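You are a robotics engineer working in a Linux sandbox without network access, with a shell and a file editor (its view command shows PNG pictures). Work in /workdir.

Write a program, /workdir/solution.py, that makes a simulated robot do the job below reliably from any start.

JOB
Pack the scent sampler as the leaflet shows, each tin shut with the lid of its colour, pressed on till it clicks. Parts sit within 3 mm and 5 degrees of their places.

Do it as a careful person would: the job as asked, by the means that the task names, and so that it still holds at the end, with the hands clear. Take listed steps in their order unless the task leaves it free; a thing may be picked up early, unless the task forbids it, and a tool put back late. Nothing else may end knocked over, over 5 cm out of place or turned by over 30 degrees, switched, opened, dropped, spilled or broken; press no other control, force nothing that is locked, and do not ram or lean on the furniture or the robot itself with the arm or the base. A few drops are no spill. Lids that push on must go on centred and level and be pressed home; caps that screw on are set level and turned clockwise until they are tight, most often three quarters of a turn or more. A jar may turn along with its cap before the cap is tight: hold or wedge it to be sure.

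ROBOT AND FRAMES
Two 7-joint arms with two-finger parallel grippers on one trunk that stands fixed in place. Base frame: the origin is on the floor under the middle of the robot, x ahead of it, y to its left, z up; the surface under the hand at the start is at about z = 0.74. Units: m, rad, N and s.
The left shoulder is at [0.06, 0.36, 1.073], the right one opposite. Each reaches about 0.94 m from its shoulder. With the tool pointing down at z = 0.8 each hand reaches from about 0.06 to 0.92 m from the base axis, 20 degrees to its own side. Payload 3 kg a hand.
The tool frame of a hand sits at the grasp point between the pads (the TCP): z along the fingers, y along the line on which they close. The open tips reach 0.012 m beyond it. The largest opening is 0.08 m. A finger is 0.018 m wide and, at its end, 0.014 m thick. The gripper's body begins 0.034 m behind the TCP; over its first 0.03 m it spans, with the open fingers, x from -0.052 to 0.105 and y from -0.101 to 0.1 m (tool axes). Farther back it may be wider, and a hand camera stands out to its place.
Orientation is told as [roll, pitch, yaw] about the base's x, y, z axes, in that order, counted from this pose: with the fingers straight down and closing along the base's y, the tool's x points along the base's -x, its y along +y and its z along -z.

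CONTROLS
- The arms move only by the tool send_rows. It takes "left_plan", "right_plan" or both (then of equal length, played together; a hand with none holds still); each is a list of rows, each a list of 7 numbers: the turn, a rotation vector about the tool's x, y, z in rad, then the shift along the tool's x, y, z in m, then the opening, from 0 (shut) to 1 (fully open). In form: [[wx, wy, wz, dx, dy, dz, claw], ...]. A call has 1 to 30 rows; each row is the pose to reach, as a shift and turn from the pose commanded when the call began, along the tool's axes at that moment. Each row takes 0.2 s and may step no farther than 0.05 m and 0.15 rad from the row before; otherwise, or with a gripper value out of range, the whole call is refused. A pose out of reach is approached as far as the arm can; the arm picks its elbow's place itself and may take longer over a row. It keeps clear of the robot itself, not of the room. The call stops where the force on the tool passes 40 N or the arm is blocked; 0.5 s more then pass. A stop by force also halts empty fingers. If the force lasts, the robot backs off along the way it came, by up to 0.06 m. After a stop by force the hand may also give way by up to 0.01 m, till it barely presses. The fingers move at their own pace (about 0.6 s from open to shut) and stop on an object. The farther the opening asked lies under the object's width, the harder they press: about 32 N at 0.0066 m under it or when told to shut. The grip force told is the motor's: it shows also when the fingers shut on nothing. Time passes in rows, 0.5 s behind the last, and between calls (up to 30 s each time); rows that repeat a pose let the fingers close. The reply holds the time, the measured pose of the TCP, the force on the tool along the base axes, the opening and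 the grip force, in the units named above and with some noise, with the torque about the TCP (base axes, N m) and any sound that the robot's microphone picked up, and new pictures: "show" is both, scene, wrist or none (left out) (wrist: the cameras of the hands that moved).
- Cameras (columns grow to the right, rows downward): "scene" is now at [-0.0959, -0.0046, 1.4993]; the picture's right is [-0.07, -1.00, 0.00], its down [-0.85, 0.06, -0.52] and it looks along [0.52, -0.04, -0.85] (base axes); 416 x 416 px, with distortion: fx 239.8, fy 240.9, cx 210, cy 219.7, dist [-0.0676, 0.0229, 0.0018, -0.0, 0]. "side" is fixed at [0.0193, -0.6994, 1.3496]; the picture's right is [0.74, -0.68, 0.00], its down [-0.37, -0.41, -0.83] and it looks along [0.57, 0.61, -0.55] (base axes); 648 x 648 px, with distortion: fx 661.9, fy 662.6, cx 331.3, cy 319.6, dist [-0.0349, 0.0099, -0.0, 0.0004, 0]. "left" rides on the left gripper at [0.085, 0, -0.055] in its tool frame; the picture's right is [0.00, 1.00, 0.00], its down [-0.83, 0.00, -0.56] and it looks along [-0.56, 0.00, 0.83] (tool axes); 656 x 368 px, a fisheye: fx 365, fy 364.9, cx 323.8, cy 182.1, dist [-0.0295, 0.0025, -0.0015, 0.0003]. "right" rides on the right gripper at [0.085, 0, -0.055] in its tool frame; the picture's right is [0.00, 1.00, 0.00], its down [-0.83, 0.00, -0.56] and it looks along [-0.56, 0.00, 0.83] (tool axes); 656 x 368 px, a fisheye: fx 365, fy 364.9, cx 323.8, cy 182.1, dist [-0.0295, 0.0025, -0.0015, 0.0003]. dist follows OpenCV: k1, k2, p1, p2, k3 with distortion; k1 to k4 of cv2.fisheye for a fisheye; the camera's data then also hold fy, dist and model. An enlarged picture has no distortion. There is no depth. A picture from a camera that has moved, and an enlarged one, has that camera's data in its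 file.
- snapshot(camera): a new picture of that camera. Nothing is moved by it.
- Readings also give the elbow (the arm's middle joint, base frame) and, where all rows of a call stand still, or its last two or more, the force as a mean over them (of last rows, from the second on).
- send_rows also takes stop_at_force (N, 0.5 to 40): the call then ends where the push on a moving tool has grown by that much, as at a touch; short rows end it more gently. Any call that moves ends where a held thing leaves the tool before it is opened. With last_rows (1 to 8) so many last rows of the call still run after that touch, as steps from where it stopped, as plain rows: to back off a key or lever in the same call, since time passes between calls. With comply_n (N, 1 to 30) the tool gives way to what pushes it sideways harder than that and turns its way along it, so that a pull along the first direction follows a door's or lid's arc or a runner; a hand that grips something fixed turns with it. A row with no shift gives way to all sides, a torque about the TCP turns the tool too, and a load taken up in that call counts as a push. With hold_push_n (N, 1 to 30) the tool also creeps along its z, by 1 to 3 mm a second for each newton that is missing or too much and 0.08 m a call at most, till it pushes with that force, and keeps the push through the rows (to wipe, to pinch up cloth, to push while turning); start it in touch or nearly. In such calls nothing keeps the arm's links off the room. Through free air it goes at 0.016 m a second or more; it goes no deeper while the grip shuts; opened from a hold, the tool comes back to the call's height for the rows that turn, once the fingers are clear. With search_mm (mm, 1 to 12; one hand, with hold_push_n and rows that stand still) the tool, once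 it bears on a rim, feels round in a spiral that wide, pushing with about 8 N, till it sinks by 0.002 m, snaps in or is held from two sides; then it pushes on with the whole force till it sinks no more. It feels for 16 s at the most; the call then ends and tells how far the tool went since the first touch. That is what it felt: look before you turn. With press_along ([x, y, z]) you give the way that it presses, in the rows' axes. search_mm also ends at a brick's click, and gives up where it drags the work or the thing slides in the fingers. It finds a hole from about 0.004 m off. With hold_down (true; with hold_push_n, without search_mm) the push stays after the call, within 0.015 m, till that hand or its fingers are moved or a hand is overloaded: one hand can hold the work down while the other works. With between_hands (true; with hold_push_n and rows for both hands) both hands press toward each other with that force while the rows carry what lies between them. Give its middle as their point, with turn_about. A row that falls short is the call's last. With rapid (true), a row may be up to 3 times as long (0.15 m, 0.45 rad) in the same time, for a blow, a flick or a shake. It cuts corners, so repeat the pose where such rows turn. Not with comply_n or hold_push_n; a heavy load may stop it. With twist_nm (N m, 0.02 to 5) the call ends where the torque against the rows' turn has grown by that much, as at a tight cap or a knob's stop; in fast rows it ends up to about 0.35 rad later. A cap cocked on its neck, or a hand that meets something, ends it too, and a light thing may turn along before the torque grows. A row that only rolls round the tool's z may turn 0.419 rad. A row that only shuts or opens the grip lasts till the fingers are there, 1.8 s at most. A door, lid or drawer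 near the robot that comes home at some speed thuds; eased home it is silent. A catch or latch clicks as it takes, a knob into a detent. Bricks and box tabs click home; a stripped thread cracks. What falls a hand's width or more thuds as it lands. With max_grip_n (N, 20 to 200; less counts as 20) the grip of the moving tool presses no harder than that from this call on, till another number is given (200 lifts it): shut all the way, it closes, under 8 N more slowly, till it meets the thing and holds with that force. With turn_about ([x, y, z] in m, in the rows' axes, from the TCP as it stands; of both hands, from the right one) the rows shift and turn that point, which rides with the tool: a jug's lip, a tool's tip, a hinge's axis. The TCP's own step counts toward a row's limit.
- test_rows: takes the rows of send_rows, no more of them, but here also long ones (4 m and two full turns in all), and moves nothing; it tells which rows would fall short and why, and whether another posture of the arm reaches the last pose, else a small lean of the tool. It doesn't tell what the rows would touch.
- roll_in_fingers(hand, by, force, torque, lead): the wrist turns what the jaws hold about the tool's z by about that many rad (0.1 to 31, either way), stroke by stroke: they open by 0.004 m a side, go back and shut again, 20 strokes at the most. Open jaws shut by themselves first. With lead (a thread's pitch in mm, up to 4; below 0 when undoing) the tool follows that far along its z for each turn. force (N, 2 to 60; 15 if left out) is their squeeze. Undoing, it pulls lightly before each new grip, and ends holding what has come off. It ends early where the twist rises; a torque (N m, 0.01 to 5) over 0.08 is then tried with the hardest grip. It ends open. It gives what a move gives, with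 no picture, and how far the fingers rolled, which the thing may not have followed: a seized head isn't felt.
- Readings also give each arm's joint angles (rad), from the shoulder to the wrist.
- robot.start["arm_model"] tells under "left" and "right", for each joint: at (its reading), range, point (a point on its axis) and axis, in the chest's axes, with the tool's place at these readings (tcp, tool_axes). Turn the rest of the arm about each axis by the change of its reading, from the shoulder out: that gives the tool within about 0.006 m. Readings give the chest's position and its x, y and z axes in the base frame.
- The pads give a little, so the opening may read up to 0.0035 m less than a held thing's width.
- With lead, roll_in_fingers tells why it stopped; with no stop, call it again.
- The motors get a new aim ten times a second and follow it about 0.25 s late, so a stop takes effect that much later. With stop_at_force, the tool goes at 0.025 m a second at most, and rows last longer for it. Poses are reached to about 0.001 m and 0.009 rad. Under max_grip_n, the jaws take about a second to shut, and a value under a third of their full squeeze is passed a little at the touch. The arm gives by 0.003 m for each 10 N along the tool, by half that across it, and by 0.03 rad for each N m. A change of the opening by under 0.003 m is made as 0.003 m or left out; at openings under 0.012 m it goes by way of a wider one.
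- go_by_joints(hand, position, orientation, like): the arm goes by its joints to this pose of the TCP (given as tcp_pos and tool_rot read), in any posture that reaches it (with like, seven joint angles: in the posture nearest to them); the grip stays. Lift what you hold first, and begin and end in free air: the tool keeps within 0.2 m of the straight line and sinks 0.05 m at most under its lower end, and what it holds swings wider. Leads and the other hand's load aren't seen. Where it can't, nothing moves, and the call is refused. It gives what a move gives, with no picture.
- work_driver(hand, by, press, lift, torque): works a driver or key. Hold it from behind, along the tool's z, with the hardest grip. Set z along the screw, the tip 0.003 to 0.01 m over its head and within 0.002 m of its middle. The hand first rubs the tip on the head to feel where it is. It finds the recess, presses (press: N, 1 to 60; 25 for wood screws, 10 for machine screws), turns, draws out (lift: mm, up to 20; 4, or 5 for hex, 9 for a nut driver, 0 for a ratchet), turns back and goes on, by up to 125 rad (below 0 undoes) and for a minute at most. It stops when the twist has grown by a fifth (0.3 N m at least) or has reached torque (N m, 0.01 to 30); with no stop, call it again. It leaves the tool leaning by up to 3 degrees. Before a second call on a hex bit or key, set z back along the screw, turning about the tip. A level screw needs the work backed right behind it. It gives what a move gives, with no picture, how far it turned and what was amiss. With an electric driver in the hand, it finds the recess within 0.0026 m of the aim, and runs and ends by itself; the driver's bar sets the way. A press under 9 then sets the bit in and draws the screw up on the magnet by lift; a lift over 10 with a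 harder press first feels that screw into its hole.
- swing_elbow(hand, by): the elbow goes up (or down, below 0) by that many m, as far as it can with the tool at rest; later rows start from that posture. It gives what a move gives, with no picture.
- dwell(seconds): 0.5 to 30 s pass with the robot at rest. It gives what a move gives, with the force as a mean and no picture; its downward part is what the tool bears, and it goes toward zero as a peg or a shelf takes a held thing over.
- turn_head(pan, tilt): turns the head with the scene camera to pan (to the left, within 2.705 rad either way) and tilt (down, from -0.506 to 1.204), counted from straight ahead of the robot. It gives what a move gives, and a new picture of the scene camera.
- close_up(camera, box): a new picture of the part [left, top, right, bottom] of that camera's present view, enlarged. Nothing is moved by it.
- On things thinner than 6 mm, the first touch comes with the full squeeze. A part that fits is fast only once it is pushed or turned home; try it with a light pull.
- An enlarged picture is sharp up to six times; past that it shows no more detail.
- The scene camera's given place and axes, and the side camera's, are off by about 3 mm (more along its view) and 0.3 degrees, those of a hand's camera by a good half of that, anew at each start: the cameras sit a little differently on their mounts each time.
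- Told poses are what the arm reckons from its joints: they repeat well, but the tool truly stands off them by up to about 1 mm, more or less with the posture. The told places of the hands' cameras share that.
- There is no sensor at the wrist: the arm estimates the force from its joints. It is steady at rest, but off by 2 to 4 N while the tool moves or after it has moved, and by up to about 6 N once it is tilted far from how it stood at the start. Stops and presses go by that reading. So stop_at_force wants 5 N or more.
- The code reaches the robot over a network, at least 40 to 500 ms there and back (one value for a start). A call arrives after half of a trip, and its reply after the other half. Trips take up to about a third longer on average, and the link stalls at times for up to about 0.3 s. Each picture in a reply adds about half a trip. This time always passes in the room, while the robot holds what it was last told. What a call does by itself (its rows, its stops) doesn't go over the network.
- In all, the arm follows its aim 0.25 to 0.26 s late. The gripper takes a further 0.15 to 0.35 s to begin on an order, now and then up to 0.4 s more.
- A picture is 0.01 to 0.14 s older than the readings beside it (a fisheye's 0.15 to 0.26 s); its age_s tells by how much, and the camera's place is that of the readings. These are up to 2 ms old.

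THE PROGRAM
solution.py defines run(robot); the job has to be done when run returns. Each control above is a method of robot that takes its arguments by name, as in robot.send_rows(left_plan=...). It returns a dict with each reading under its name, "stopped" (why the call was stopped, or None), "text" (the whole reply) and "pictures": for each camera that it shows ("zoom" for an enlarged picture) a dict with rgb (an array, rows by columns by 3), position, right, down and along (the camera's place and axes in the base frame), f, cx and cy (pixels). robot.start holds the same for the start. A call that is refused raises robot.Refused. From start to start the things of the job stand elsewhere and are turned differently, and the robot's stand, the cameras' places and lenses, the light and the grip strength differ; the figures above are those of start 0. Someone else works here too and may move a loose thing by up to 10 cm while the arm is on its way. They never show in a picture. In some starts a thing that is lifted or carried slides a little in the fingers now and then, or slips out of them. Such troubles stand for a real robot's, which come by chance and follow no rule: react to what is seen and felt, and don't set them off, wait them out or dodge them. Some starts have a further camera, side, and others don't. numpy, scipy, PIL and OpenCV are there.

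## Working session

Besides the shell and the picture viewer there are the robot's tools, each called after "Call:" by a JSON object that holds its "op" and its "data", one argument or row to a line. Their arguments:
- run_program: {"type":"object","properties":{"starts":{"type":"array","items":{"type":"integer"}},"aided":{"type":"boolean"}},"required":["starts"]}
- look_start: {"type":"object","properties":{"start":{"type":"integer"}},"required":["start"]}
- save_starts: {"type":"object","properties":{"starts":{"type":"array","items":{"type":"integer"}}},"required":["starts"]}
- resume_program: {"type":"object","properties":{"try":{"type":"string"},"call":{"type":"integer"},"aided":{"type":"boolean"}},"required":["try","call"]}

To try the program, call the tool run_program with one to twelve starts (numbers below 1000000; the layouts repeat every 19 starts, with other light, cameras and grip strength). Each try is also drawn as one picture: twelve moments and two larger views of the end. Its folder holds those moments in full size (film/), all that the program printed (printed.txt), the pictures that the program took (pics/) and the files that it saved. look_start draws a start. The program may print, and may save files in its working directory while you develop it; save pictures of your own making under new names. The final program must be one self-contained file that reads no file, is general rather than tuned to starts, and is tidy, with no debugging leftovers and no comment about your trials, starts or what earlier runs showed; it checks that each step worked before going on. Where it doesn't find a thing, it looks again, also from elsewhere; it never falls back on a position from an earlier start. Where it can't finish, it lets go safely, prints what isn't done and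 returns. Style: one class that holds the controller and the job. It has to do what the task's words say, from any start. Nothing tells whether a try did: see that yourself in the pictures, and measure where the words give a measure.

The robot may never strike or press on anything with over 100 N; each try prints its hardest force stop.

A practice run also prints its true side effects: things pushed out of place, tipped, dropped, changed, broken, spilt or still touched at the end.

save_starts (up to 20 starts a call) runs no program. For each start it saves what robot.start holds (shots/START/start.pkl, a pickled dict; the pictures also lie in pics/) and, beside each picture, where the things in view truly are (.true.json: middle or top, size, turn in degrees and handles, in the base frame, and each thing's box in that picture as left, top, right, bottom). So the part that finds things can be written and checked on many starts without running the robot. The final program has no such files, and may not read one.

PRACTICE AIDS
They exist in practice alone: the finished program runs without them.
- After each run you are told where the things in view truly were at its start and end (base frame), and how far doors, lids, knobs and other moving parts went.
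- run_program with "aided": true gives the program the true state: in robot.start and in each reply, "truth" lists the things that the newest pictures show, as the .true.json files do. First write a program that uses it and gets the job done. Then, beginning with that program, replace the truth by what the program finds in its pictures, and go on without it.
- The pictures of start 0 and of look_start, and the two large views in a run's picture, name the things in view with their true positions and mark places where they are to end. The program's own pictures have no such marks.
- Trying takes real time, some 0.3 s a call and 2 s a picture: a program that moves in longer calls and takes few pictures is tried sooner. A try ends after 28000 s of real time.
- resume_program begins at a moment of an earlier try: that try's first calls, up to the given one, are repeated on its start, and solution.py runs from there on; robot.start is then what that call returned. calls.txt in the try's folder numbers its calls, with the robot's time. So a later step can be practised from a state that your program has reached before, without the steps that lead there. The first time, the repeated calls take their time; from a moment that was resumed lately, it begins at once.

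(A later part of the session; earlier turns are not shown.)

```bash
cd /workdir && cat src/p2_see.py
```

```text
    # ------------------------------------------------------------------ pictures

    @staticmethod
    def project(picture, points):
        """Pixel coordinates of points in the base frame."""
        local = (points - picture.position.astype(points.dtype)) @ picture.axes.astype(points.dtype)
        x, y, z = local[..., 0], local[..., 1], local[..., 2]
        if picture.dist is None:
            scale = 1 / np.maximum(z, 1e-4)
        else:
            radius = np.hypot(x, y) + 1e-9
            angle = np.arctan2(radius, z)
            square, k = np.minimum(angle * angle, 2.0), picture.dist
            scale = angle / radius * (
                1 + square * (k[0] + square * (k[1] + square * (k[2] + square * k[3]))))
        return np.stack([picture.cx + picture.f * x * scale, picture.cy + picture.fy * y * scale], -1)

    @staticmethod
    def tone(light):
        """Light on a scale on which an edge has the same step in the shade as in the sun."""
        return np.log(light ** (1 / GAMMA) + 20)

    def develop(self, raw, screens=()):
        """A reply's picture made ready for use. `screens` are (pose, solids) that hide things."""
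        rgb = raw["rgb"].astype(np.float32)
        fisheye = raw.get("model") == "fisheye"
        picture = Record(
            position=np.array(raw["position"], float), f=float(raw["f"]),
            axes=self.unit([raw["right"], raw["down"], raw["along"]]).T,
            fy=float(raw.get("fy", raw["f"])), cx=float(raw["cx"]), cy=float(raw["cy"]),
            dist=[float(k) for k in raw["dist"]] if fisheye else None, rgb=rgb,
            size=np.array(rgb.shape[1::-1]), screens=list(screens), fields={},
            light=cv2.GaussianBlur(rgb ** GAMMA, (0, 0), 0.8 if fisheye else 1.0))
        picture.tone = self.tone(picture.light)
        slope = np.hypot(cv2.Sobel(picture.tone, -1, 1, 0), cv2.Sobel(picture.tone, -1, 0, 1)) / 8
        picture.grain = max(0.008, 2.0 * float(np.median(np.linalg.norm(slope, axis=2))))
        hsv = cv2.cvtColor(cv2.GaussianBlur(rgb, (0, 0), 1.0) / 255, cv2.COLOR_RGB2HSV)
        hue, saturation, value = hsv[..., 0], hsv[..., 1], hsv[..., 2]
        picture.paints = np.stack([np.max([
            np.clip(1 + (spread - np.abs(self.wrap(hue - middle, 360))) / 4, 0, 1)
            * np.clip(1 + np.minimum(saturation - least, most - saturation) / 0.08, 0, 1)
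            * np.clip(value / dimmest * 4 - 3, 0, 1)
            for middle, spread, least, most, dimmest in looks], 0) for looks in PAINTS.values()])
        return picture

    @staticmethod
    def edge_field(picture, slack):
        """For 8 directions, how well each pixel lies on such an edge, give or take `slack` px."""
        if 0 not in picture.fields:
            across = cv2.Sobel(picture.tone, -1, 1, 0) / 8
            down = cv2.Sobel(picture.tone, -1, 0, 1) / 8
            total, layers = (across ** 2 + down ** 2).sum(2), []
            for angle in np.arange(8) * np.pi / 8:
                power = ((down * np.float32(np.cos(angle)) - across * np.float32(np.sin(angle)))
                         ** 2).sum(2)
                crest = cv2.dilate(power, np.ones((5, 5), np.uint8))
                layers.append(power / (power + (1.5 * picture.grain) ** 2)
                              * (power / (total + 1e-9)) ** 3 * np.sqrt(power / (crest + 1e-9)))
            picture.fields[0] = np.stack(layers).astype(np.float32)
        if slack not in picture.fields:
            layers = []
            for layer in picture.fields[0]:
                for step in range(slack):
                    kernel = cv2.getStructuringElement((cv2.MORPH_CROSS, cv2.MORPH_RECT)[step % 2],
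                                                       (3, 3))
                    layer = np.maximum(layer, cv2.dilate(layer, kernel) - 0.8 / (slack + 1))
                layers.append(layer)
            picture.fields[slack] = np.stack(layers)
        return picture.fields[slack]

    def hidden(self, eye, points, screens):
        """Which points cannot be seen from `eye` for the (pose, solids) in the way."""
        result = np.zeros(len(points), bool)
        for pose, solids in screens:
            inverse = np.linalg.inv(pose)
            origin = self.apply(inverse, eye[None])[0]
            rays = self.apply(inverse, points) - origin
            lengths = (rays ** 2).sum(1)
            for solid in solids:
                nearest = np.clip(rays @ (solid.centre - origin) / lengths, 0, 1)
                gaps = np.linalg.norm(origin + rays * nearest[:, None] - solid.centre, axis=1)
                near = np.flatnonzero((gaps < solid.radius) & ~result)
                if len(near):
                    outside = solid.planes[:, :3] @ origin + solid.planes[:, 3] + 0.4 * MM
                    rate = rays[near] @ solid.planes[:, :3].T
                    crossing = -outside / np.where(np.abs(rate) < 1e-9, 1e-9, rate)
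                    enter = np.where(rate <= -1e-9, crossing, 0).max(1)
                    leave = np.where(rate > -1e-9, crossing, 1).min(1)
                    result[near] = np.maximum(enter, 0) < np.minimum(leave, 1)
        return result

    def showing(self, shape, poses, picture):
        """Which edge samples and paint samples face the camera, for each of the poses."""
        eyes = np.einsum("nji,nj->ni", poses[:, :3, :3], picture.position - poses[:, :3, 3])
        eyes = eyes.astype(np.float32)
        first = eyes @ shape.faces.T > (shape.faces * shape.points).sum(1)
        second = eyes @ shape.others.T > (shape.others * shape.points).sum(1)
        spots = eyes @ shape.spot_faces.T - (shape.spot_faces * shape.spots).sum(1)
        return ((first != second) | (shape.always & first),
                spots > 0.25 * np.linalg.norm(eyes, axis=1, keepdims=True))

    def pixels(self, picture, points):
        """Nearest columns and rows of points, and whether they lie in the picture."""
        spots = np.rint(self.project(picture, points)).astype(np.int32)
        inside = ((spots >= 2) & (spots < picture.size - 2)).all(-1)
        spots[~inside] = 0
        return spots[..., 0], spots[..., 1], inside

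    def paint_match(self, shape, poses, picture):
        """How well the thing's paints show at each of the poses, from 0 to 1."""
        columns, rows, inside = self.pixels(picture, self.apply(poses.astype(np.float32),
                                                                shape.spots))
        shown = self.showing(shape, poses, picture)[1] & inside
        values = picture.paints[shape.paints, rows, columns] * shown
        shares = [(values[:, group].sum(1) + 0.3) / (shown[:, group].sum(1) + 0.6)
                  for group in (shape.paints == paint for paint in set(shape.paints))]
        return np.sqrt(np.min(shares, 0) * values.sum(1) / (shown.sum(1) + 0.5))

    def edge_match(self, shape, poses, picture, slack, thinning=1):
        """For each of the poses, the shares of the thing's edges that show and that are in view."""
        shown = self.showing(shape, poses, picture)[0][:, ::thinning]
        which, sample = np.nonzero(shown)
        single = poses.astype(np.float32)
        points = self.apply(single, shape.points[::thinning])[which, sample]
        tangents = (shape.tangents[::thinning] @ np.swapaxes(single[:, :3, :3], 1, 2))[which, sample]
        way = self.project(picture, points + tangents * np.float32(MM)) - self.project(picture, points)
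        direction = np.rint(np.arctan2(way[:, 1], way[:, 0]) * 8 / np.pi).astype(int) % 8
        columns, rows, inside = self.pixels(picture, points)
        values = self.edge_field(picture, slack)[direction, rows, columns] * inside
        return np.array([np.bincount(which, part, len(poses)) for part in (values, inside)]) / (
            shown.sum(1) + 2)

    def search(self, shape, poses, pictures, freedom, keep=4):
        """Climbs from the likeliest of many poses to a few that fit the pictures best.

        `freedom` is how far (three shifts, three turns) the poses lie from their neighbours.
        """
        def rate(batch, scale):
            total, views = 0, 0.5
            for picture in pictures:
                reach = np.linalg.norm(batch[:, :3, 3].mean(0) - picture.position)
                slack = min((1, 2, 4, 7), key=lambda s: abs(s - scale * 4 * MM * picture.f / reach))
                edges, in_view = self.edge_match(shape, batch, picture, slack,
                                                 max(1, len(shape.points) // 150) | 1)
                total += edges * (0.3 + self.paint_match(shape, batch, picture))
                views += in_view
            return total / views

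        def best(batch, scale, count, apart):
            scores = np.concatenate([rate(batch[k:k + 1500], scale)
                                     for k in range(0, len(batch), 1500)])
            marks = self.apply(batch, shape.centre + shape.radius * np.array(
                [[0, 0, 0], [0, 0, 1], [1, 0, 0]][:3 if shape.period > 4 else 2]))
            if shape.period:
                along = batch[:, :3, 0]
                marks = np.concatenate([marks, shape.radius * along[:, :, None] * along[:, None] / 2], 1)
            chosen = []
            while len(chosen) < count and scores.max() > 0:
                chosen.append(int(np.argmax(scores)))
                scores[np.abs(marks - marks[chosen[-1]]).max((1, 2)) < apart] = 0
            return batch[chosen]

        if len(poses) > 3000:
            paint = np.array([np.concatenate([self.paint_match(shape, poses[k:k + 5000], picture)
                                              for k in range(0, len(poses), 5000)])
                              for picture in pictures])
            paint = paint.max(0) + paint.mean(0)
            poses = poses[np.argsort(-paint)[:max(3000, min(len(poses) // 8, 12000))]]
        if not len(poses):
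            return poses
        for scale, count, apart in ((1.0, 8 * keep, 0.006), (0.7, 4 * keep, 0.008),
                                    (0.5, 2 * keep, 0.01), (0.3, keep, 0.012)):
            poses = best(poses, scale, count, apart)
            if not len(poses):
                return poses
            steps = self.random.normal(size=(len(poses), 16 * np.count_nonzero(freedom), 6))
            steps *= np.asarray(freedom) * scale * 0.7
            steps[:, 0] = 0
            poses = self.nudged(poses[:, None], steps[..., :3], steps[..., 3:], shape.centre)
            poses = poses.reshape(-1, 4, 4)
        return best(poses, 0.25, keep, 0.012)

    def visible_edges(self, shape, pose, picture, screens):
        """Indices of the edge samples that the picture should show."""
        chosen = np.flatnonzero(self.showing(shape, pose[None], picture)[0][0])
        points = self.apply(pose, shape.points[chosen].astype(float))
        end_on = (self.unit(points - picture.position) * (shape.tangents[chosen] @ pose[:3, :3].T)).sum(1)
        useful = self.pixels(picture, points)[2] & (np.abs(end_on) < 0.96)
        chosen, points = chosen[useful], points[useful]
        screens = [(pose, shape.opaque)] + picture.screens + list(screens)
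        return chosen[~self.hidden(picture.position, points, screens)]

    @staticmethod
    def crests(profiles):
        """Marks the local maxima in each row."""
        inner = profiles[:, 1:-1]
        return np.pad((inner >= profiles[:, :-2]) & (inner > profiles[:, 2:]), ((0, 0), (1, 1)))

    def edge_offsets(self, shape, pose, picture, chosen, window):
        """Looks across each chosen edge sample for the edge, within about `window` metres.

        Edges are picked by contrast and placed by the light, which blur does not shift.
        Returns the rates of the samples' crosswise motion with the pose, their offsets
        (both in metres at the sample) and how clearly each edge was seen.
        """
        points = self.apply(pose, shape.points[chosen].astype(float))
        spots = self.project(picture, points)
        rates = np.stack([self.project(picture, points + 1e-4 * axis) - spots
                          for axis in np.eye(3)], -1) / 1e-4
        along = np.einsum("nij,nj->ni", rates, shape.tangents[chosen] @ pose[:3, :3].T)
        scale = picture.f / np.linalg.norm(points - picture.position, axis=1)
        along = self.unit(along)
        across = along[:, ::-1] * [-1, 1]
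        spread = np.maximum(window * scale, 0.9)[:, None]
        steps = np.arange(-np.ceil(2.5 * spread.max()) - 1, np.ceil(2.5 * spread.max()) + 1.1, 0.5)
        lanes = np.linspace(-1, 1, 5) * np.clip(1.2 * MM * scale, 1.5, 8)[:, None]
        grid = (spots[:, None, None] + across[:, None, None] * steps[:, None]
                + (along[:, None] * lanes[..., None])[:, :, None]).astype(np.float32)
        grid = grid.reshape(-1, len(steps), 2)
        light = cv2.remap(picture.light, grid[..., 0], grid[..., 1], cv2.INTER_LINEAR,
                          borderMode=cv2.BORDER_REPLICATE).reshape(len(points), 5, -1, 3).mean(1)
        slope, contrast = (np.linalg.norm(values[:, 3:] - values[:, :-3], axis=2) / 1.5
                           for values in (light, self.tone(light)))
        steps, rows = steps[:-3] + 0.75, np.arange(len(points))
        strength = contrast ** 2 / (contrast ** 2 + picture.grain ** 2)
        merit = self.crests(contrast) * strength * contrast ** 0.5 * np.exp(-0.5 * (steps / spread) ** 2)
        peak = merit.argmax(1)
        clarity = strength[rows, peak] * (merit.max(1) > 0)
        exact = self.crests(slope) * slope * (np.abs(steps - steps[peak, None]) < 1.6)
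        values = np.where(exact.any(1, keepdims=True), slope, contrast)
        peak = np.clip(np.where(exact.any(1), exact.argmax(1), peak), 1, len(steps) - 2)
        before, top, after = values[rows, peak - 1], values[rows, peak], values[rows, peak + 1]
        offset = steps[peak] + np.clip(0.25 * (after - before) / (2 * top - before - after + 1e-9),
                                       -0.25, 0.25)
        clarity *= np.exp(-0.5 * (offset / spread[:, 0] / 1.3) ** 2)
        pull = np.einsum("ni,nij->nj", across, rates) / scale[:, None]
        lever = points - self.apply(pose, shape.centre[None])
        return np.hstack([pull, np.cross(lever, pull)]), offset / scale, clarity

    def fit(self, shape, pose, pictures, doubt, screens=(), window=2 * MM, axes=np.eye(3)):
        """Fits a pose to the edges in the pictures.

        `doubt` is how far the given pose may be off, in three shifts and three turns along
        `axes`. The result holds the pose, the share of the edges and of the paints that
        were seen where they belong, and how many edge samples were in view.
        """
        weights = np.kron(np.eye(2), axes.T) / np.asarray(doubt, float)[:, None]
        prior, moved, clarity = weights.T @ weights, np.zeros(6), np.zeros(0)
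        for turn, size in enumerate(np.r_[np.geomspace(window, 0.45 * MM, 6), 0.45 * MM]):
            if turn % 2 == 0:
                views = [(p, self.visible_edges(shape, pose, p, screens)) for p in pictures]
                views = [view for view in views if len(view[1])]
            if not views:
                return Record(pose=pose, edges=0.0, paint=0.0, count=0, score=0.0)
            rates, offsets, clarity = map(np.concatenate, zip(
                *[self.edge_offsets(shape, pose, p, chosen, size) for p, chosen in views]))
            step = np.zeros(6)
            for _ in range(3):
                miss = (offsets - rates @ step) / max(0.7 * size, 0.3 * MM)
                trust = clarity / (1 + miss ** 2) / (0.35 * MM) ** 2 * min(1, 40 / len(miss))
                step = np.linalg.solve((rates.T * trust) @ rates + prior,
                                       (rates.T * trust) @ offsets - prior @ moved)
            moved += step
            pose = self.nudged(pose, step[:3], step[3:], shape.centre)
        paint = np.average([self.paint_seen(shape, pose, picture, screens) for picture, _ in views],
                           weights=[len(chosen) for _, chosen in views])
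        edges = clarity.sum() / (len(clarity) + 3)
        return Record(pose=pose, edges=edges, paint=paint, count=len(clarity),
                      score=edges * min(1.0, 0.15 + 1.4 * paint))

    def paint_seen(self, shape, pose, picture, screens):
        """The share of the thing's unhidden paint samples that show their paint."""
        points = self.apply(pose, shape.spots.astype(float))
        columns, rows, shown = self.pixels(picture, points)
        shown &= self.showing(shape, pose[None], picture)[1][0]
        shown &= ~self.hidden(picture.position, points,
                              [(pose, shape.opaque), *picture.screens, *screens])
        values = picture.paints[shape.paints, rows, columns]
        shares = [(values[group].sum() + 0.4) / (group.sum() + 0.6)
                  for group in (shown & (shape.paints == paint) for paint in set(shape.paints))]
        return float(np.sqrt(min(shares) * (values[shown].sum() + 0.4) / (shown.sum() + 0.6)))
```

```bash
cd /workdir && cat src/p3_move.py src/p4_find.py src/p5_plan.py
```

```text
    # ------------------------------------------------------------------ arms

    def call(self, control, **arguments):
        """Runs a control and keeps its readings."""
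        reply = getattr(self.robot, control)(**arguments)
        self.readings = {**self.readings, **reply}
        return reply

    def tool(self, hand):
        """The measured pose of a hand's TCP."""
        turn = Rotation.from_euler("xyz", self.readings[hand + "_tool_rot"]).as_rotvec()
        return self.frame(self.readings[hand + "_tcp_pos"], turn) @ TOOL_DOWN

    def gap(self, hand):
        return self.readings[hand + "_finger_gap"]

    def joints(self, hand):
        return np.array(self.readings[hand + "_joint angles"], float)

    def kinematics(self, hand, joints):
        """Tool poses and Jacobians for rows of joint angles."""
        model, chest = self.robot.start["arm_model"][hand], self.robot.start["chest position"]
        chain, lines = self.frame(np.tile(chest, (len(joints), 1))), []
        for k, (point, axis) in enumerate(zip(np.array(model["point"]), self.unit(model["axis"]))):
            lines.append((self.apply(chain, point[None])[:, 0], chain[:, :3, :3] @ axis))
            turn = (joints[:, k] - model["at"][k])[:, None] * axis
            chain = chain @ self.frame(point, turn) @ self.frame(-point)
        turn = Rotation.from_matrix(np.transpose(model["tool_axes"])).as_rotvec()
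        tool = chain @ self.frame(model["tcp"], turn)
        return tool, np.stack([np.hstack([np.cross(axis, tool[:, :3, 3] - point), axis])
                               for point, axis in lines], -1)

    def solve(self, hand, poses):
        """Joint angles for tool poses, and whether each is reached with room to spare."""
        low, high = (np.array(self.robot.start["arm_model"][hand]["range"]) + [0.15, -0.15]).T
        low[3] = LEAST_ELBOW_BEND
        joints = np.tile(USUAL_POSTURE, (len(poses), 1))
        ease = np.array([1.0, 1.0, 0.3, 1.0, 0.6, 1.0, 3.0])
        for _ in range(30):
            tool, rates = self.kinematics(hand, joints)
            miss = np.hstack([poses[:, :3, 3] - tool[:, :3, 3], 0.3 * Rotation.from_matrix(
                poses[:, :3, :3] @ np.swapaxes(tool[:, :3, :3], 1, 2)).as_rotvec()])
            rates[:, 3:] *= 0.3
            eased = np.swapaxes(rates * ease, 1, 2)
            step = (eased @ np.linalg.solve(rates @ eased + 2e-4 * np.eye(6), miss[..., None]))[..., 0]
            joints = joints + step / np.maximum(1, 2 * np.abs(step).max(1, keepdims=True))
            joints[:, :6] = np.clip(joints[:, :6], low[:6], high[:6])
        middle = (low[6] + high[6]) / 2
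        joints[:, 6] = middle + self.wrap(joints[:, 6] - middle)
        return joints, ((np.abs(miss).max(1) < MM) & (joints[:, 6] > low[6])
                        & (joints[:, 6] < high[6]))

    def between(self, first, second, share):
        """The pose(s) that lie this share of the way from the first to the second."""
        share = np.asarray(share, float)[..., None]
        return self.nudged(first, share * (second[:3, 3] - first[:3, 3]),
                           share * self.turn_between(first, second), np.zeros(3))

    def move(self, hand, *poses, gap=None, pace=0.03, rests=0, **options):
        """Moves a hand through the poses, `pace` metres a row. Returns why it stopped, if it did."""
        if gap is not None:
            self.claws[hand] = float(np.clip(gap / WIDEST_GAP, 0, 1))
        rows, last = [], self.aims[hand]
        for pose in poses:
            length = max(np.linalg.norm(pose[:3, 3] - last[:3, 3]) / pace,
                         np.linalg.norm(self.turn_between(last, pose)) / 0.12)
            steps = np.ones(int(np.ceil(length)) + 1)
            steps[[0, -1]] = 0.5
            rows += list(self.between(last, pose, np.cumsum(steps) / steps.sum()))
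            last = pose
        rows += [last] * (rests if rows else max(1, rests))
        for first in range(0, len(rows), 16):
            chunk = np.array(rows[first:first + 16])
            steps = np.linalg.inv(self.aims[hand]) @ chunk
            plan = np.column_stack([Rotation.from_matrix(steps[:, :3, :3]).as_rotvec(),
                                    steps[:, :3, 3], np.full(len(chunk), self.claws[hand])])
            stopped = self.call("send_rows", **{hand + "_plan": plan.tolist()}, **options)["stopped"]
            self.note_aim(hand, chunk[-1], bool(stopped) or "hold_push_n" in options)
            if stopped:
                return stopped
        return None

    def note_aim(self, hand, aim, cut_short):
        """Keeps the pose last commanded, which is steadier than the measured one, in step."""
        tool = self.tool(hand)
        shift, turn = aim[:3, 3] - tool[:3, 3], self.turn_between(tool, aim)
        if np.linalg.norm(shift) > 3 * MM or cut_short:
            shift = np.where(np.abs(shift) < MM, shift, 0)
        if np.linalg.norm(turn) > 0.03:
            turn = np.zeros(3)
        self.aims[hand] = self.nudged(tool, shift, turn, np.zeros(3))

    def winding(self, hand, pose):
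        """Poses on a straight line to `pose` that roll the wrist the way round that it can go."""
        start, now = self.aims[hand], self.joints(hand)
        joints = self.solve(hand, pose[None])[0][0]
        if abs(joints[6] - now[6]) < 1.2:
            return [pose]
        poses = []
        for share in (1 / 3, 2 / 3):
            midway = self.between(start, pose, share)
            along = self.unit(start[:3, 2] * (1 - share) + pose[:3, 2] * share)
            hint = self.kinematics(hand, (now + (joints - now) * share)[None])[0][0, :3, 0]
            across = self.unit(np.cross(along, hint))
            midway[:3, :3] = np.column_stack([np.cross(across, along), across, along])
            poses.append(midway)
        return poses + [pose]

    # ------------------------------------------------------------------ cameras

    def viewing(self, eye, target, heading=0.0):
        """The tool pose that puts its camera at `eye`, facing `target`, fingers toward `heading`."""
        along = self.unit(np.subtract(target, eye))
        right = self.unit(np.cross([np.cos(heading), np.sin(heading), 0], along))
        camera = self.frame(eye)
        camera[:3, :3] = np.column_stack([right, np.cross(along, right), along])
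        return camera @ np.linalg.inv(self.mount)

    def taken_by(self, hand, raw):
        picture = self.develop(raw, self.screens_of_hands())
        error = self.tool(hand) @ self.camera_errors[hand] @ np.linalg.inv(self.tool(hand))
        picture.position = self.apply(error, picture.position[None])[0]
        picture.axes = error[:3, :3] @ picture.axes
        return picture

    def screens_of_hands(self):
        return [screen for hand in HANDS for screen in self.hand_screens(self.tool(hand), self.gap(hand))]

    def glance(self, hand):
        """The whole view of a hand's camera."""
        return self.taken_by(hand, self.call("snapshot", camera=hand)["pictures"][hand])

    def zoom(self, hand, points, least=45):
        """An enlarged view of the points, as far as the hand's camera sees them."""
        lens, camera = self.lenses[hand], self.tool(hand) @ self.mount
        lens.position, lens.axes = camera[:3, 3], camera[:3, :3]
        spots = np.clip(self.project(lens, np.asarray(points, float)), 0, lens.size)
        half = int(np.clip(np.ptp(spots, axis=0).max() / 2 + 12, least, lens.size[1] // 2))
        middle = np.clip((spots.min(0) + spots.max(0)) / 2, half, lens.size - half).astype(int)
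        box = [*(middle - half).tolist(), *(middle + half).tolist()]
        return self.taken_by(hand, self.call("close_up", camera=hand, box=box)["pictures"]["zoom"])

    # ------------------------------------------------------------------ finding things

    def resting_ways(self, name, way):
        """Orientations in which a thing may rest: "upright", "leaning" on an edge or "fallen"."""
        shape = self.shapes[name]
        step = min(0.3, 0.011 / shape.radius)
        turns = self.frame(turn=np.arange(0, shape.period or step, step)[:, None] * UP)
        if way == "upright":
            return turns
        headings = self.frame(turn=np.arange(0, 2 * np.pi, step)[:, None] * UP)
        if way == "leaning":
            lean = self.frame(turn=(min(0.45, 0.016 / shape.radius), 0, 0))
            if shape.period:
                headings = headings[::len(headings) // 4]
            return (headings[:, None] @ lean @ np.linalg.inv(headings)[:, None] @ turns).reshape(-1, 4, 4)
        return np.concatenate([headings @ self.frame(turn=(shape.lying, 0, 0)),
                               turns @ self.frame(turn=(np.pi, 0, 0))])

    def guesses(self, name, pictures, middle, span, way):
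        """Poses on a grid round `middle`, as far as the thing's main paint shows nearby."""
        shape = self.shapes[name]
        spots = shape.spots[shape.paints == shape.paints[0]]
        anchor = spots.mean(0).astype(float)
        reach = np.linalg.norm(spots - anchor, axis=1).min() + 5 * MM
        ways = self.resting_ways(name, way)
        ways[:, 2, 3] = (BOARD_TOP if way == "fallen" else shape.floor) - self.apply(ways, shape.corners)[..., 2].min(1)
        anchors = self.apply(ways, anchor[None])[:, 0]
        step = shape.grid * (1.5 if way != "upright" else 1)
        grid = np.stack(np.meshgrid(*[np.arange(-side, side + step, step) + centre for centre, side
                                      in zip(middle, np.broadcast_to(span, 2))],
                                    [anchors[:, 2].mean()]), -1).reshape(-1, 3)
        grid = grid[self.clearance(self.frame(grid), np.zeros((1, 3)), self.may_overlap(name),
                                   -np.inf) > 4 * MM]
        likely = np.zeros(len(grid), bool)
        for picture in pictures:
            bare = (picture.paints[shape.paints[0]] < 0.6).astype(np.uint8)
            bare = cv2.morphologyEx(bare, cv2.MORPH_CLOSE, np.ones((2, 2), np.uint8))
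            columns, rows, inside = self.pixels(picture, grid)
            likely |= inside & (cv2.distanceTransform(bare, cv2.DIST_L2, 3)[rows, columns] / picture.f
                                * np.linalg.norm(grid - picture.position, axis=1) < reach)
        places, which = np.divmod(np.arange(likely.sum() * len(ways)), len(ways))
        some = self.random.permutation(len(places))[:250000]
        poses = ways[which[some]]
        poses[:, :2, 3] = grid[likely][places[some], :2] - anchors[which[some], :2]
        return poses

    def sightings(self, name, pictures, middle, span, way):
        """Fits of a thing within `span` of `middle`, each rated picture by picture."""
        shape, level = self.shapes[name], way == "upright"
        poses = self.guesses(name, pictures, middle, span, way)
        swing = min(0.15, 0.006 / shape.radius)
        spin = swing if shape.period or not level else 0
        freedom = [shape.grid * 0.7] * 2 + ([0, 0, 0] if level else [0.004, swing, swing]) + [spin]
        doubt = [0.01, 0.01] + ([1.5 * MM, 0.006, 0.006] if level else [0.01, 0.2, 0.2])
        screens = self.screens(name)
        for pose in self.search(shape, poses, pictures, freedom, 8 if shape.slides else 4):
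            if shape.slides:
                pose = self.slid(shape, self.fit(shape, pose, pictures, doubt + [0.2], screens).pose, pictures)
            sighting = self.fit(shape, pose, pictures, doubt + [0.2], screens)
            apart = [self.fit(shape, sighting.pose, [picture], [MM] * 3 + [0.003] * 3, screens, MM)
                     for picture in pictures]
            sighting.score = np.average([fit.score for fit in apart],
                                        weights=[fit.count + 1e-6 for fit in apart])
            yield sighting

    def slid(self, shape, pose, pictures):
        """A slat's pose moved along its length to where its ends and notches show best."""
        poses = pose @ self.frame(np.arange(-50, 51)[:, None] * [MM, 0, 0])
        return poses[np.argmax(sum(self.edge_match(shape, poses, picture, 1)[0] for picture in pictures))]

    def screens(self, *but):
        """The known things that may hide others."""
        return [(pose, self.shapes[name].opaque) for name, pose in self.poses.items()
                if name not in but]

    # ------------------------------------------------------------------ planning

    def clearance(self, poses, points, but=(), floor=BOARD_TOP):
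        """For each pose, how far its points stay from the floor and the known things."""
        cloud = self.apply(poses.astype(np.float32), points.astype(np.float32))
        least = np.minimum(cloud[..., 2].min(1) - floor, 0.04)
        cloud = cloud.reshape(-1, 3)
        for name, pose in self.poses.items():
            shape = self.shapes[name]
            corners = self.apply(pose, shape.corners)
            near = np.flatnonzero(((cloud > corners.min(0) - 0.04)
                                   & (cloud < corners.max(0) + 0.04)).all(1))
            if name not in but and len(near):
                local = self.apply(np.linalg.inv(pose), cloud[near])
                depths = [(local @ s.planes[:, :3].T + s.planes[:, 3]).max(1) for s in shape.solids]
                np.minimum.at(least, near // len(points), np.min(depths, 0))
        return least

    def awkwardness(self, hand, tools):
        """The cost of tool poses for lean and wrist roll; infinite where they are out of reach."""
        joints, reached = self.solve(hand, tools)
        lean = np.pi - self.tilt(tools)
        cost = 2 * lean + 0.1 * joints[:, 6] ** 2 + 0.5 * np.maximum(0, 1.2 - joints[:, 3])
        return np.where(reached, cost, np.inf)

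    def options(self, hand, name, pose, tip=0.0):
        """The tool poses of all holds and spins on a thing at `pose`, their cost and room.

        With `tip`, the thing is tipped that far about the line on which the fingers close.
        """
        shape = self.shapes[name]
        tipped = self.frame(turn=(0, tip, 0))
        tipped[2, 3] = -self.apply(tipped, shape.corners)[:, 2].min()
        spun = pose @ self.frame(turn=shape.spins[:, None] * UP) @ tipped
        tools = np.array([spun @ hold.grasp for hold in shape.holds])
        cost, room = np.full(tools.shape[:2], np.inf), np.zeros(tools.shape[:2])
        fair = (tools[..., 2, 2] < -0.5) & (np.abs(tools[..., 2, 1]) < 0.45)
        if fair.any():
            cost[fair] = self.awkwardness(hand, tools[fair])
        floor = min(BOARD_TOP, self.apply(pose, shape.corners)[:, 2].min() + MM)
        carried = self.riders(name)
        for k, hold in enumerate(shape.holds):
            fair = np.isfinite(cost[k])
            if fair.any():
                fingers = self.hand_points(hold.width + LEAST_SPARE)
                room[k, fair] = np.minimum(
                    self.clearance(tools[k, fair], fingers, carried, floor),
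                    self.clearance(tools[k, fair], self.hand.body_skin, carried, floor) - 2 * MM)
                cost[k] += hold.penalty + 4 * np.abs(tools[k, :, 2, 1])
        cost += np.where(room > 1.2 * MM, np.maximum(0, 1 - room / (5 * MM)), np.inf)
        return Record(hand=hand, tools=tools, cost=cost, room=room)

    def riders(self, name):
        """A thing and what moves with it."""
        if name.endswith("lid") and name in self.packed:
            return [name, PLAN[name][0]]
        return [name]

    def best_move(self, name, picks, drops, shifts):
        """The cheapest way to take a thing by one of `picks` and leave it by one of `drops`.

        `shifts` tells by how many spins the two may differ.
        """
        best = Record(cost=np.inf)
        for pick, drop in zip(picks, drops):
            for shift in shifts:
                ends = np.roll(drop.tools, -shift, 1)
                turn = np.arccos(np.clip((pick.tools[..., :3, 0] * ends[..., :3, 0]).sum(-1), -1, 1))
                cost = pick.cost + np.roll(drop.cost, -shift, 1) + 0.1 * turn
                cost += 0.3 * (pick.hand != self.working)
                k = np.unravel_index(np.argmin(cost), cost.shape)
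                if cost[k] < best.cost:
                    best = Record(cost=cost[k], hand=pick.hand, pick=pick.tools[k], drop=ends[k],
                                  width=self.shapes[name].holds[k[0]].width, room=pick.room[k],
                                  drop_room=np.roll(drop.room, -shift, 1)[k])
        return best

    def goal(self, name):
        base, x, y, z, turn = PLAN[name]
        return self.poses[base] @ self.frame(np.array([x, y, z]) * MM, np.radians(turn) * UP)

    def free_spots(self, name, near):
        """Level poses on the board with room for a thing, by their distance from the points `near`."""
        shape, outline = self.shapes[name], self.board_outline
        grid = np.stack(np.meshgrid(np.arange(0.3, 0.9, 0.015), np.arange(-0.7, 0.6, 0.015),
                                    [BOARD_TOP]), -1).reshape(-1, 3)
        grid = grid[(grid[:, :2] @ outline[:, :2].T + outline[:, 2]).max(1) < -shape.radius / 2]
        spots = self.frame(grid, UP * (self.yaw(self.poses[name]) if shape.period else 0))
        room = self.clearance(spots, shape.skin, [name], -np.inf)
        cost = sum(np.linalg.norm(grid - point, axis=1) for point in near) - 4 * room
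        cost[room < 12 * MM] = np.inf
        while np.isfinite(cost.min()):
            k = np.argmin(cost)
            yield spots[k]
            cost[np.linalg.norm(grid - grid[k], axis=1) < 0.05] = np.inf

    def route(self, name):
        """The next move of a thing: to its place, or to a spot from where it can get there."""
        shape, here, goal = self.shapes[name], self.poses[name], self.goal(name)
        count, upright = len(shape.spins), self.tilt(here) < 0.12
        if shape.period:
            shifts = [0, count // 2]
        else:
            shifts = [0] if name in self.labelled else range(count)
        picks = [self.options(hand, name, here) for hand in HANDS]
        drops = [self.options(hand, name, goal) for hand in HANDS]
        if not all(np.isfinite([o.cost for o in options]).any() for options in (picks, drops)):
            raise Trouble(f"no hand can get at the {name} or its place")
        direct = self.best_move(name, picks, drops, shifts)
        direct.final = True
        best = direct if upright or shape.period else Record(cost=np.inf)
        for tried, spot in enumerate(self.free_spots(name, (here[:3, 3], goal[:3, 3]))):
            if best.cost < 3.5 + tried or tried > 20:
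                break
            rests = [self.options(hand, name, spot) for hand in HANDS]
            for tip in (0,) if self.tilt(here) < 0.7 else (0, -0.3, 0.3, -0.6, 0.6):
                stops = rests if not tip else [self.options(hand, name, spot, tip) for hand in HANDS]
                for k in [0] if shape.period else range(count):
                    move = self.best_move(name, picks, stops, [k])
                    onward = self.best_move(name, rests, drops, [shift - k for shift in shifts])
                    move.cost += 2.5 + 6 * abs(tip) + min(onward.cost, np.inf if upright else 6)
                    if move.cost < best.cost:
                        best, move.final = move, False
        if not np.isfinite(best.cost):
            raise Trouble(f"there is no way to bring the {name} to its place")
        return best

    def vantage(self, point, distance, earlier=(), hands=HANDS, subject=()):
        """A hand and tool pose to look at a point from, on another side than the `earlier` eyes."""
        views = [(heading, slant) for heading in np.arange(16) * np.pi / 8 for slant in (0.3, 0.6, 0.85)]
        ways = np.array([[np.cos(h) * np.sin(s), np.sin(h) * np.sin(s), -np.cos(s)] for h, s in views])
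        eyes = point - distance * ways
        tools = np.array([self.viewing(eye, point, view[0]) for eye, view in zip(eyes, views)])
        points = np.vstack([self.hand_points(WIDEST_GAP)[::5], self.hand.body_skin])
        cost = np.where(self.clearance(tools, points) > 0.025, 0.0, np.inf)
        cost += [2.0 * self.hidden(eye, point[None], self.screens(*subject))[0] for eye in eyes]
        for eye in earlier:
            cost += 6 * np.maximum(0, ways @ self.unit(point - eye) - 0.5) ** 2 / 0.25
        costs = np.array([cost + self.awkwardness(hand, tools) + (hand != self.working)
                          for hand in hands])
        hand, view = np.unravel_index(np.argmin(costs), costs.shape)
        if np.isfinite(costs[hand, view]):
            return hands[hand], tools[view]
        if distance > 0.5:
            raise Trouble("there is nowhere to look from")
        return self.vantage(point, distance + 0.06, earlier, hands, subject)

    def crossing(self, hand, target, points, but, margin):
        """The lowest way across to above `target` on which the tool's `points` keep clear."""
        start = self.aims[hand]
        middles = self.winding(hand, target)[:-1] or [self.between(start, target, 0.5)]
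        inward = self.unit((self.shoulders[hand] - middles[0][:3, 3]) * [1, 1, 0])
        lowest = max(start[2, 3], target[2, 3])
        tries = [(rise, detour) for rise in np.arange(0, 0.3, 0.012) for detour in (0, 0.06, 0.14)]
        for rise, detour in sorted(tries, key=lambda pair: pair[0] + 0.6 * pair[1]):
            way = [start, *(self.shifted(pose, inward * detour) for pose in middles), target]
            way = [self.shifted(pose, UP * (lowest + rise - pose[2, 3])) for pose in way]
            steps = np.concatenate([self.between(a, b, np.linspace(0, 1, 9))
                                    for a, b in zip(way, way[1:])])
            if self.clearance(steps, points, but).min() > margin:
                return way
        raise Trouble("the way is blocked")
```

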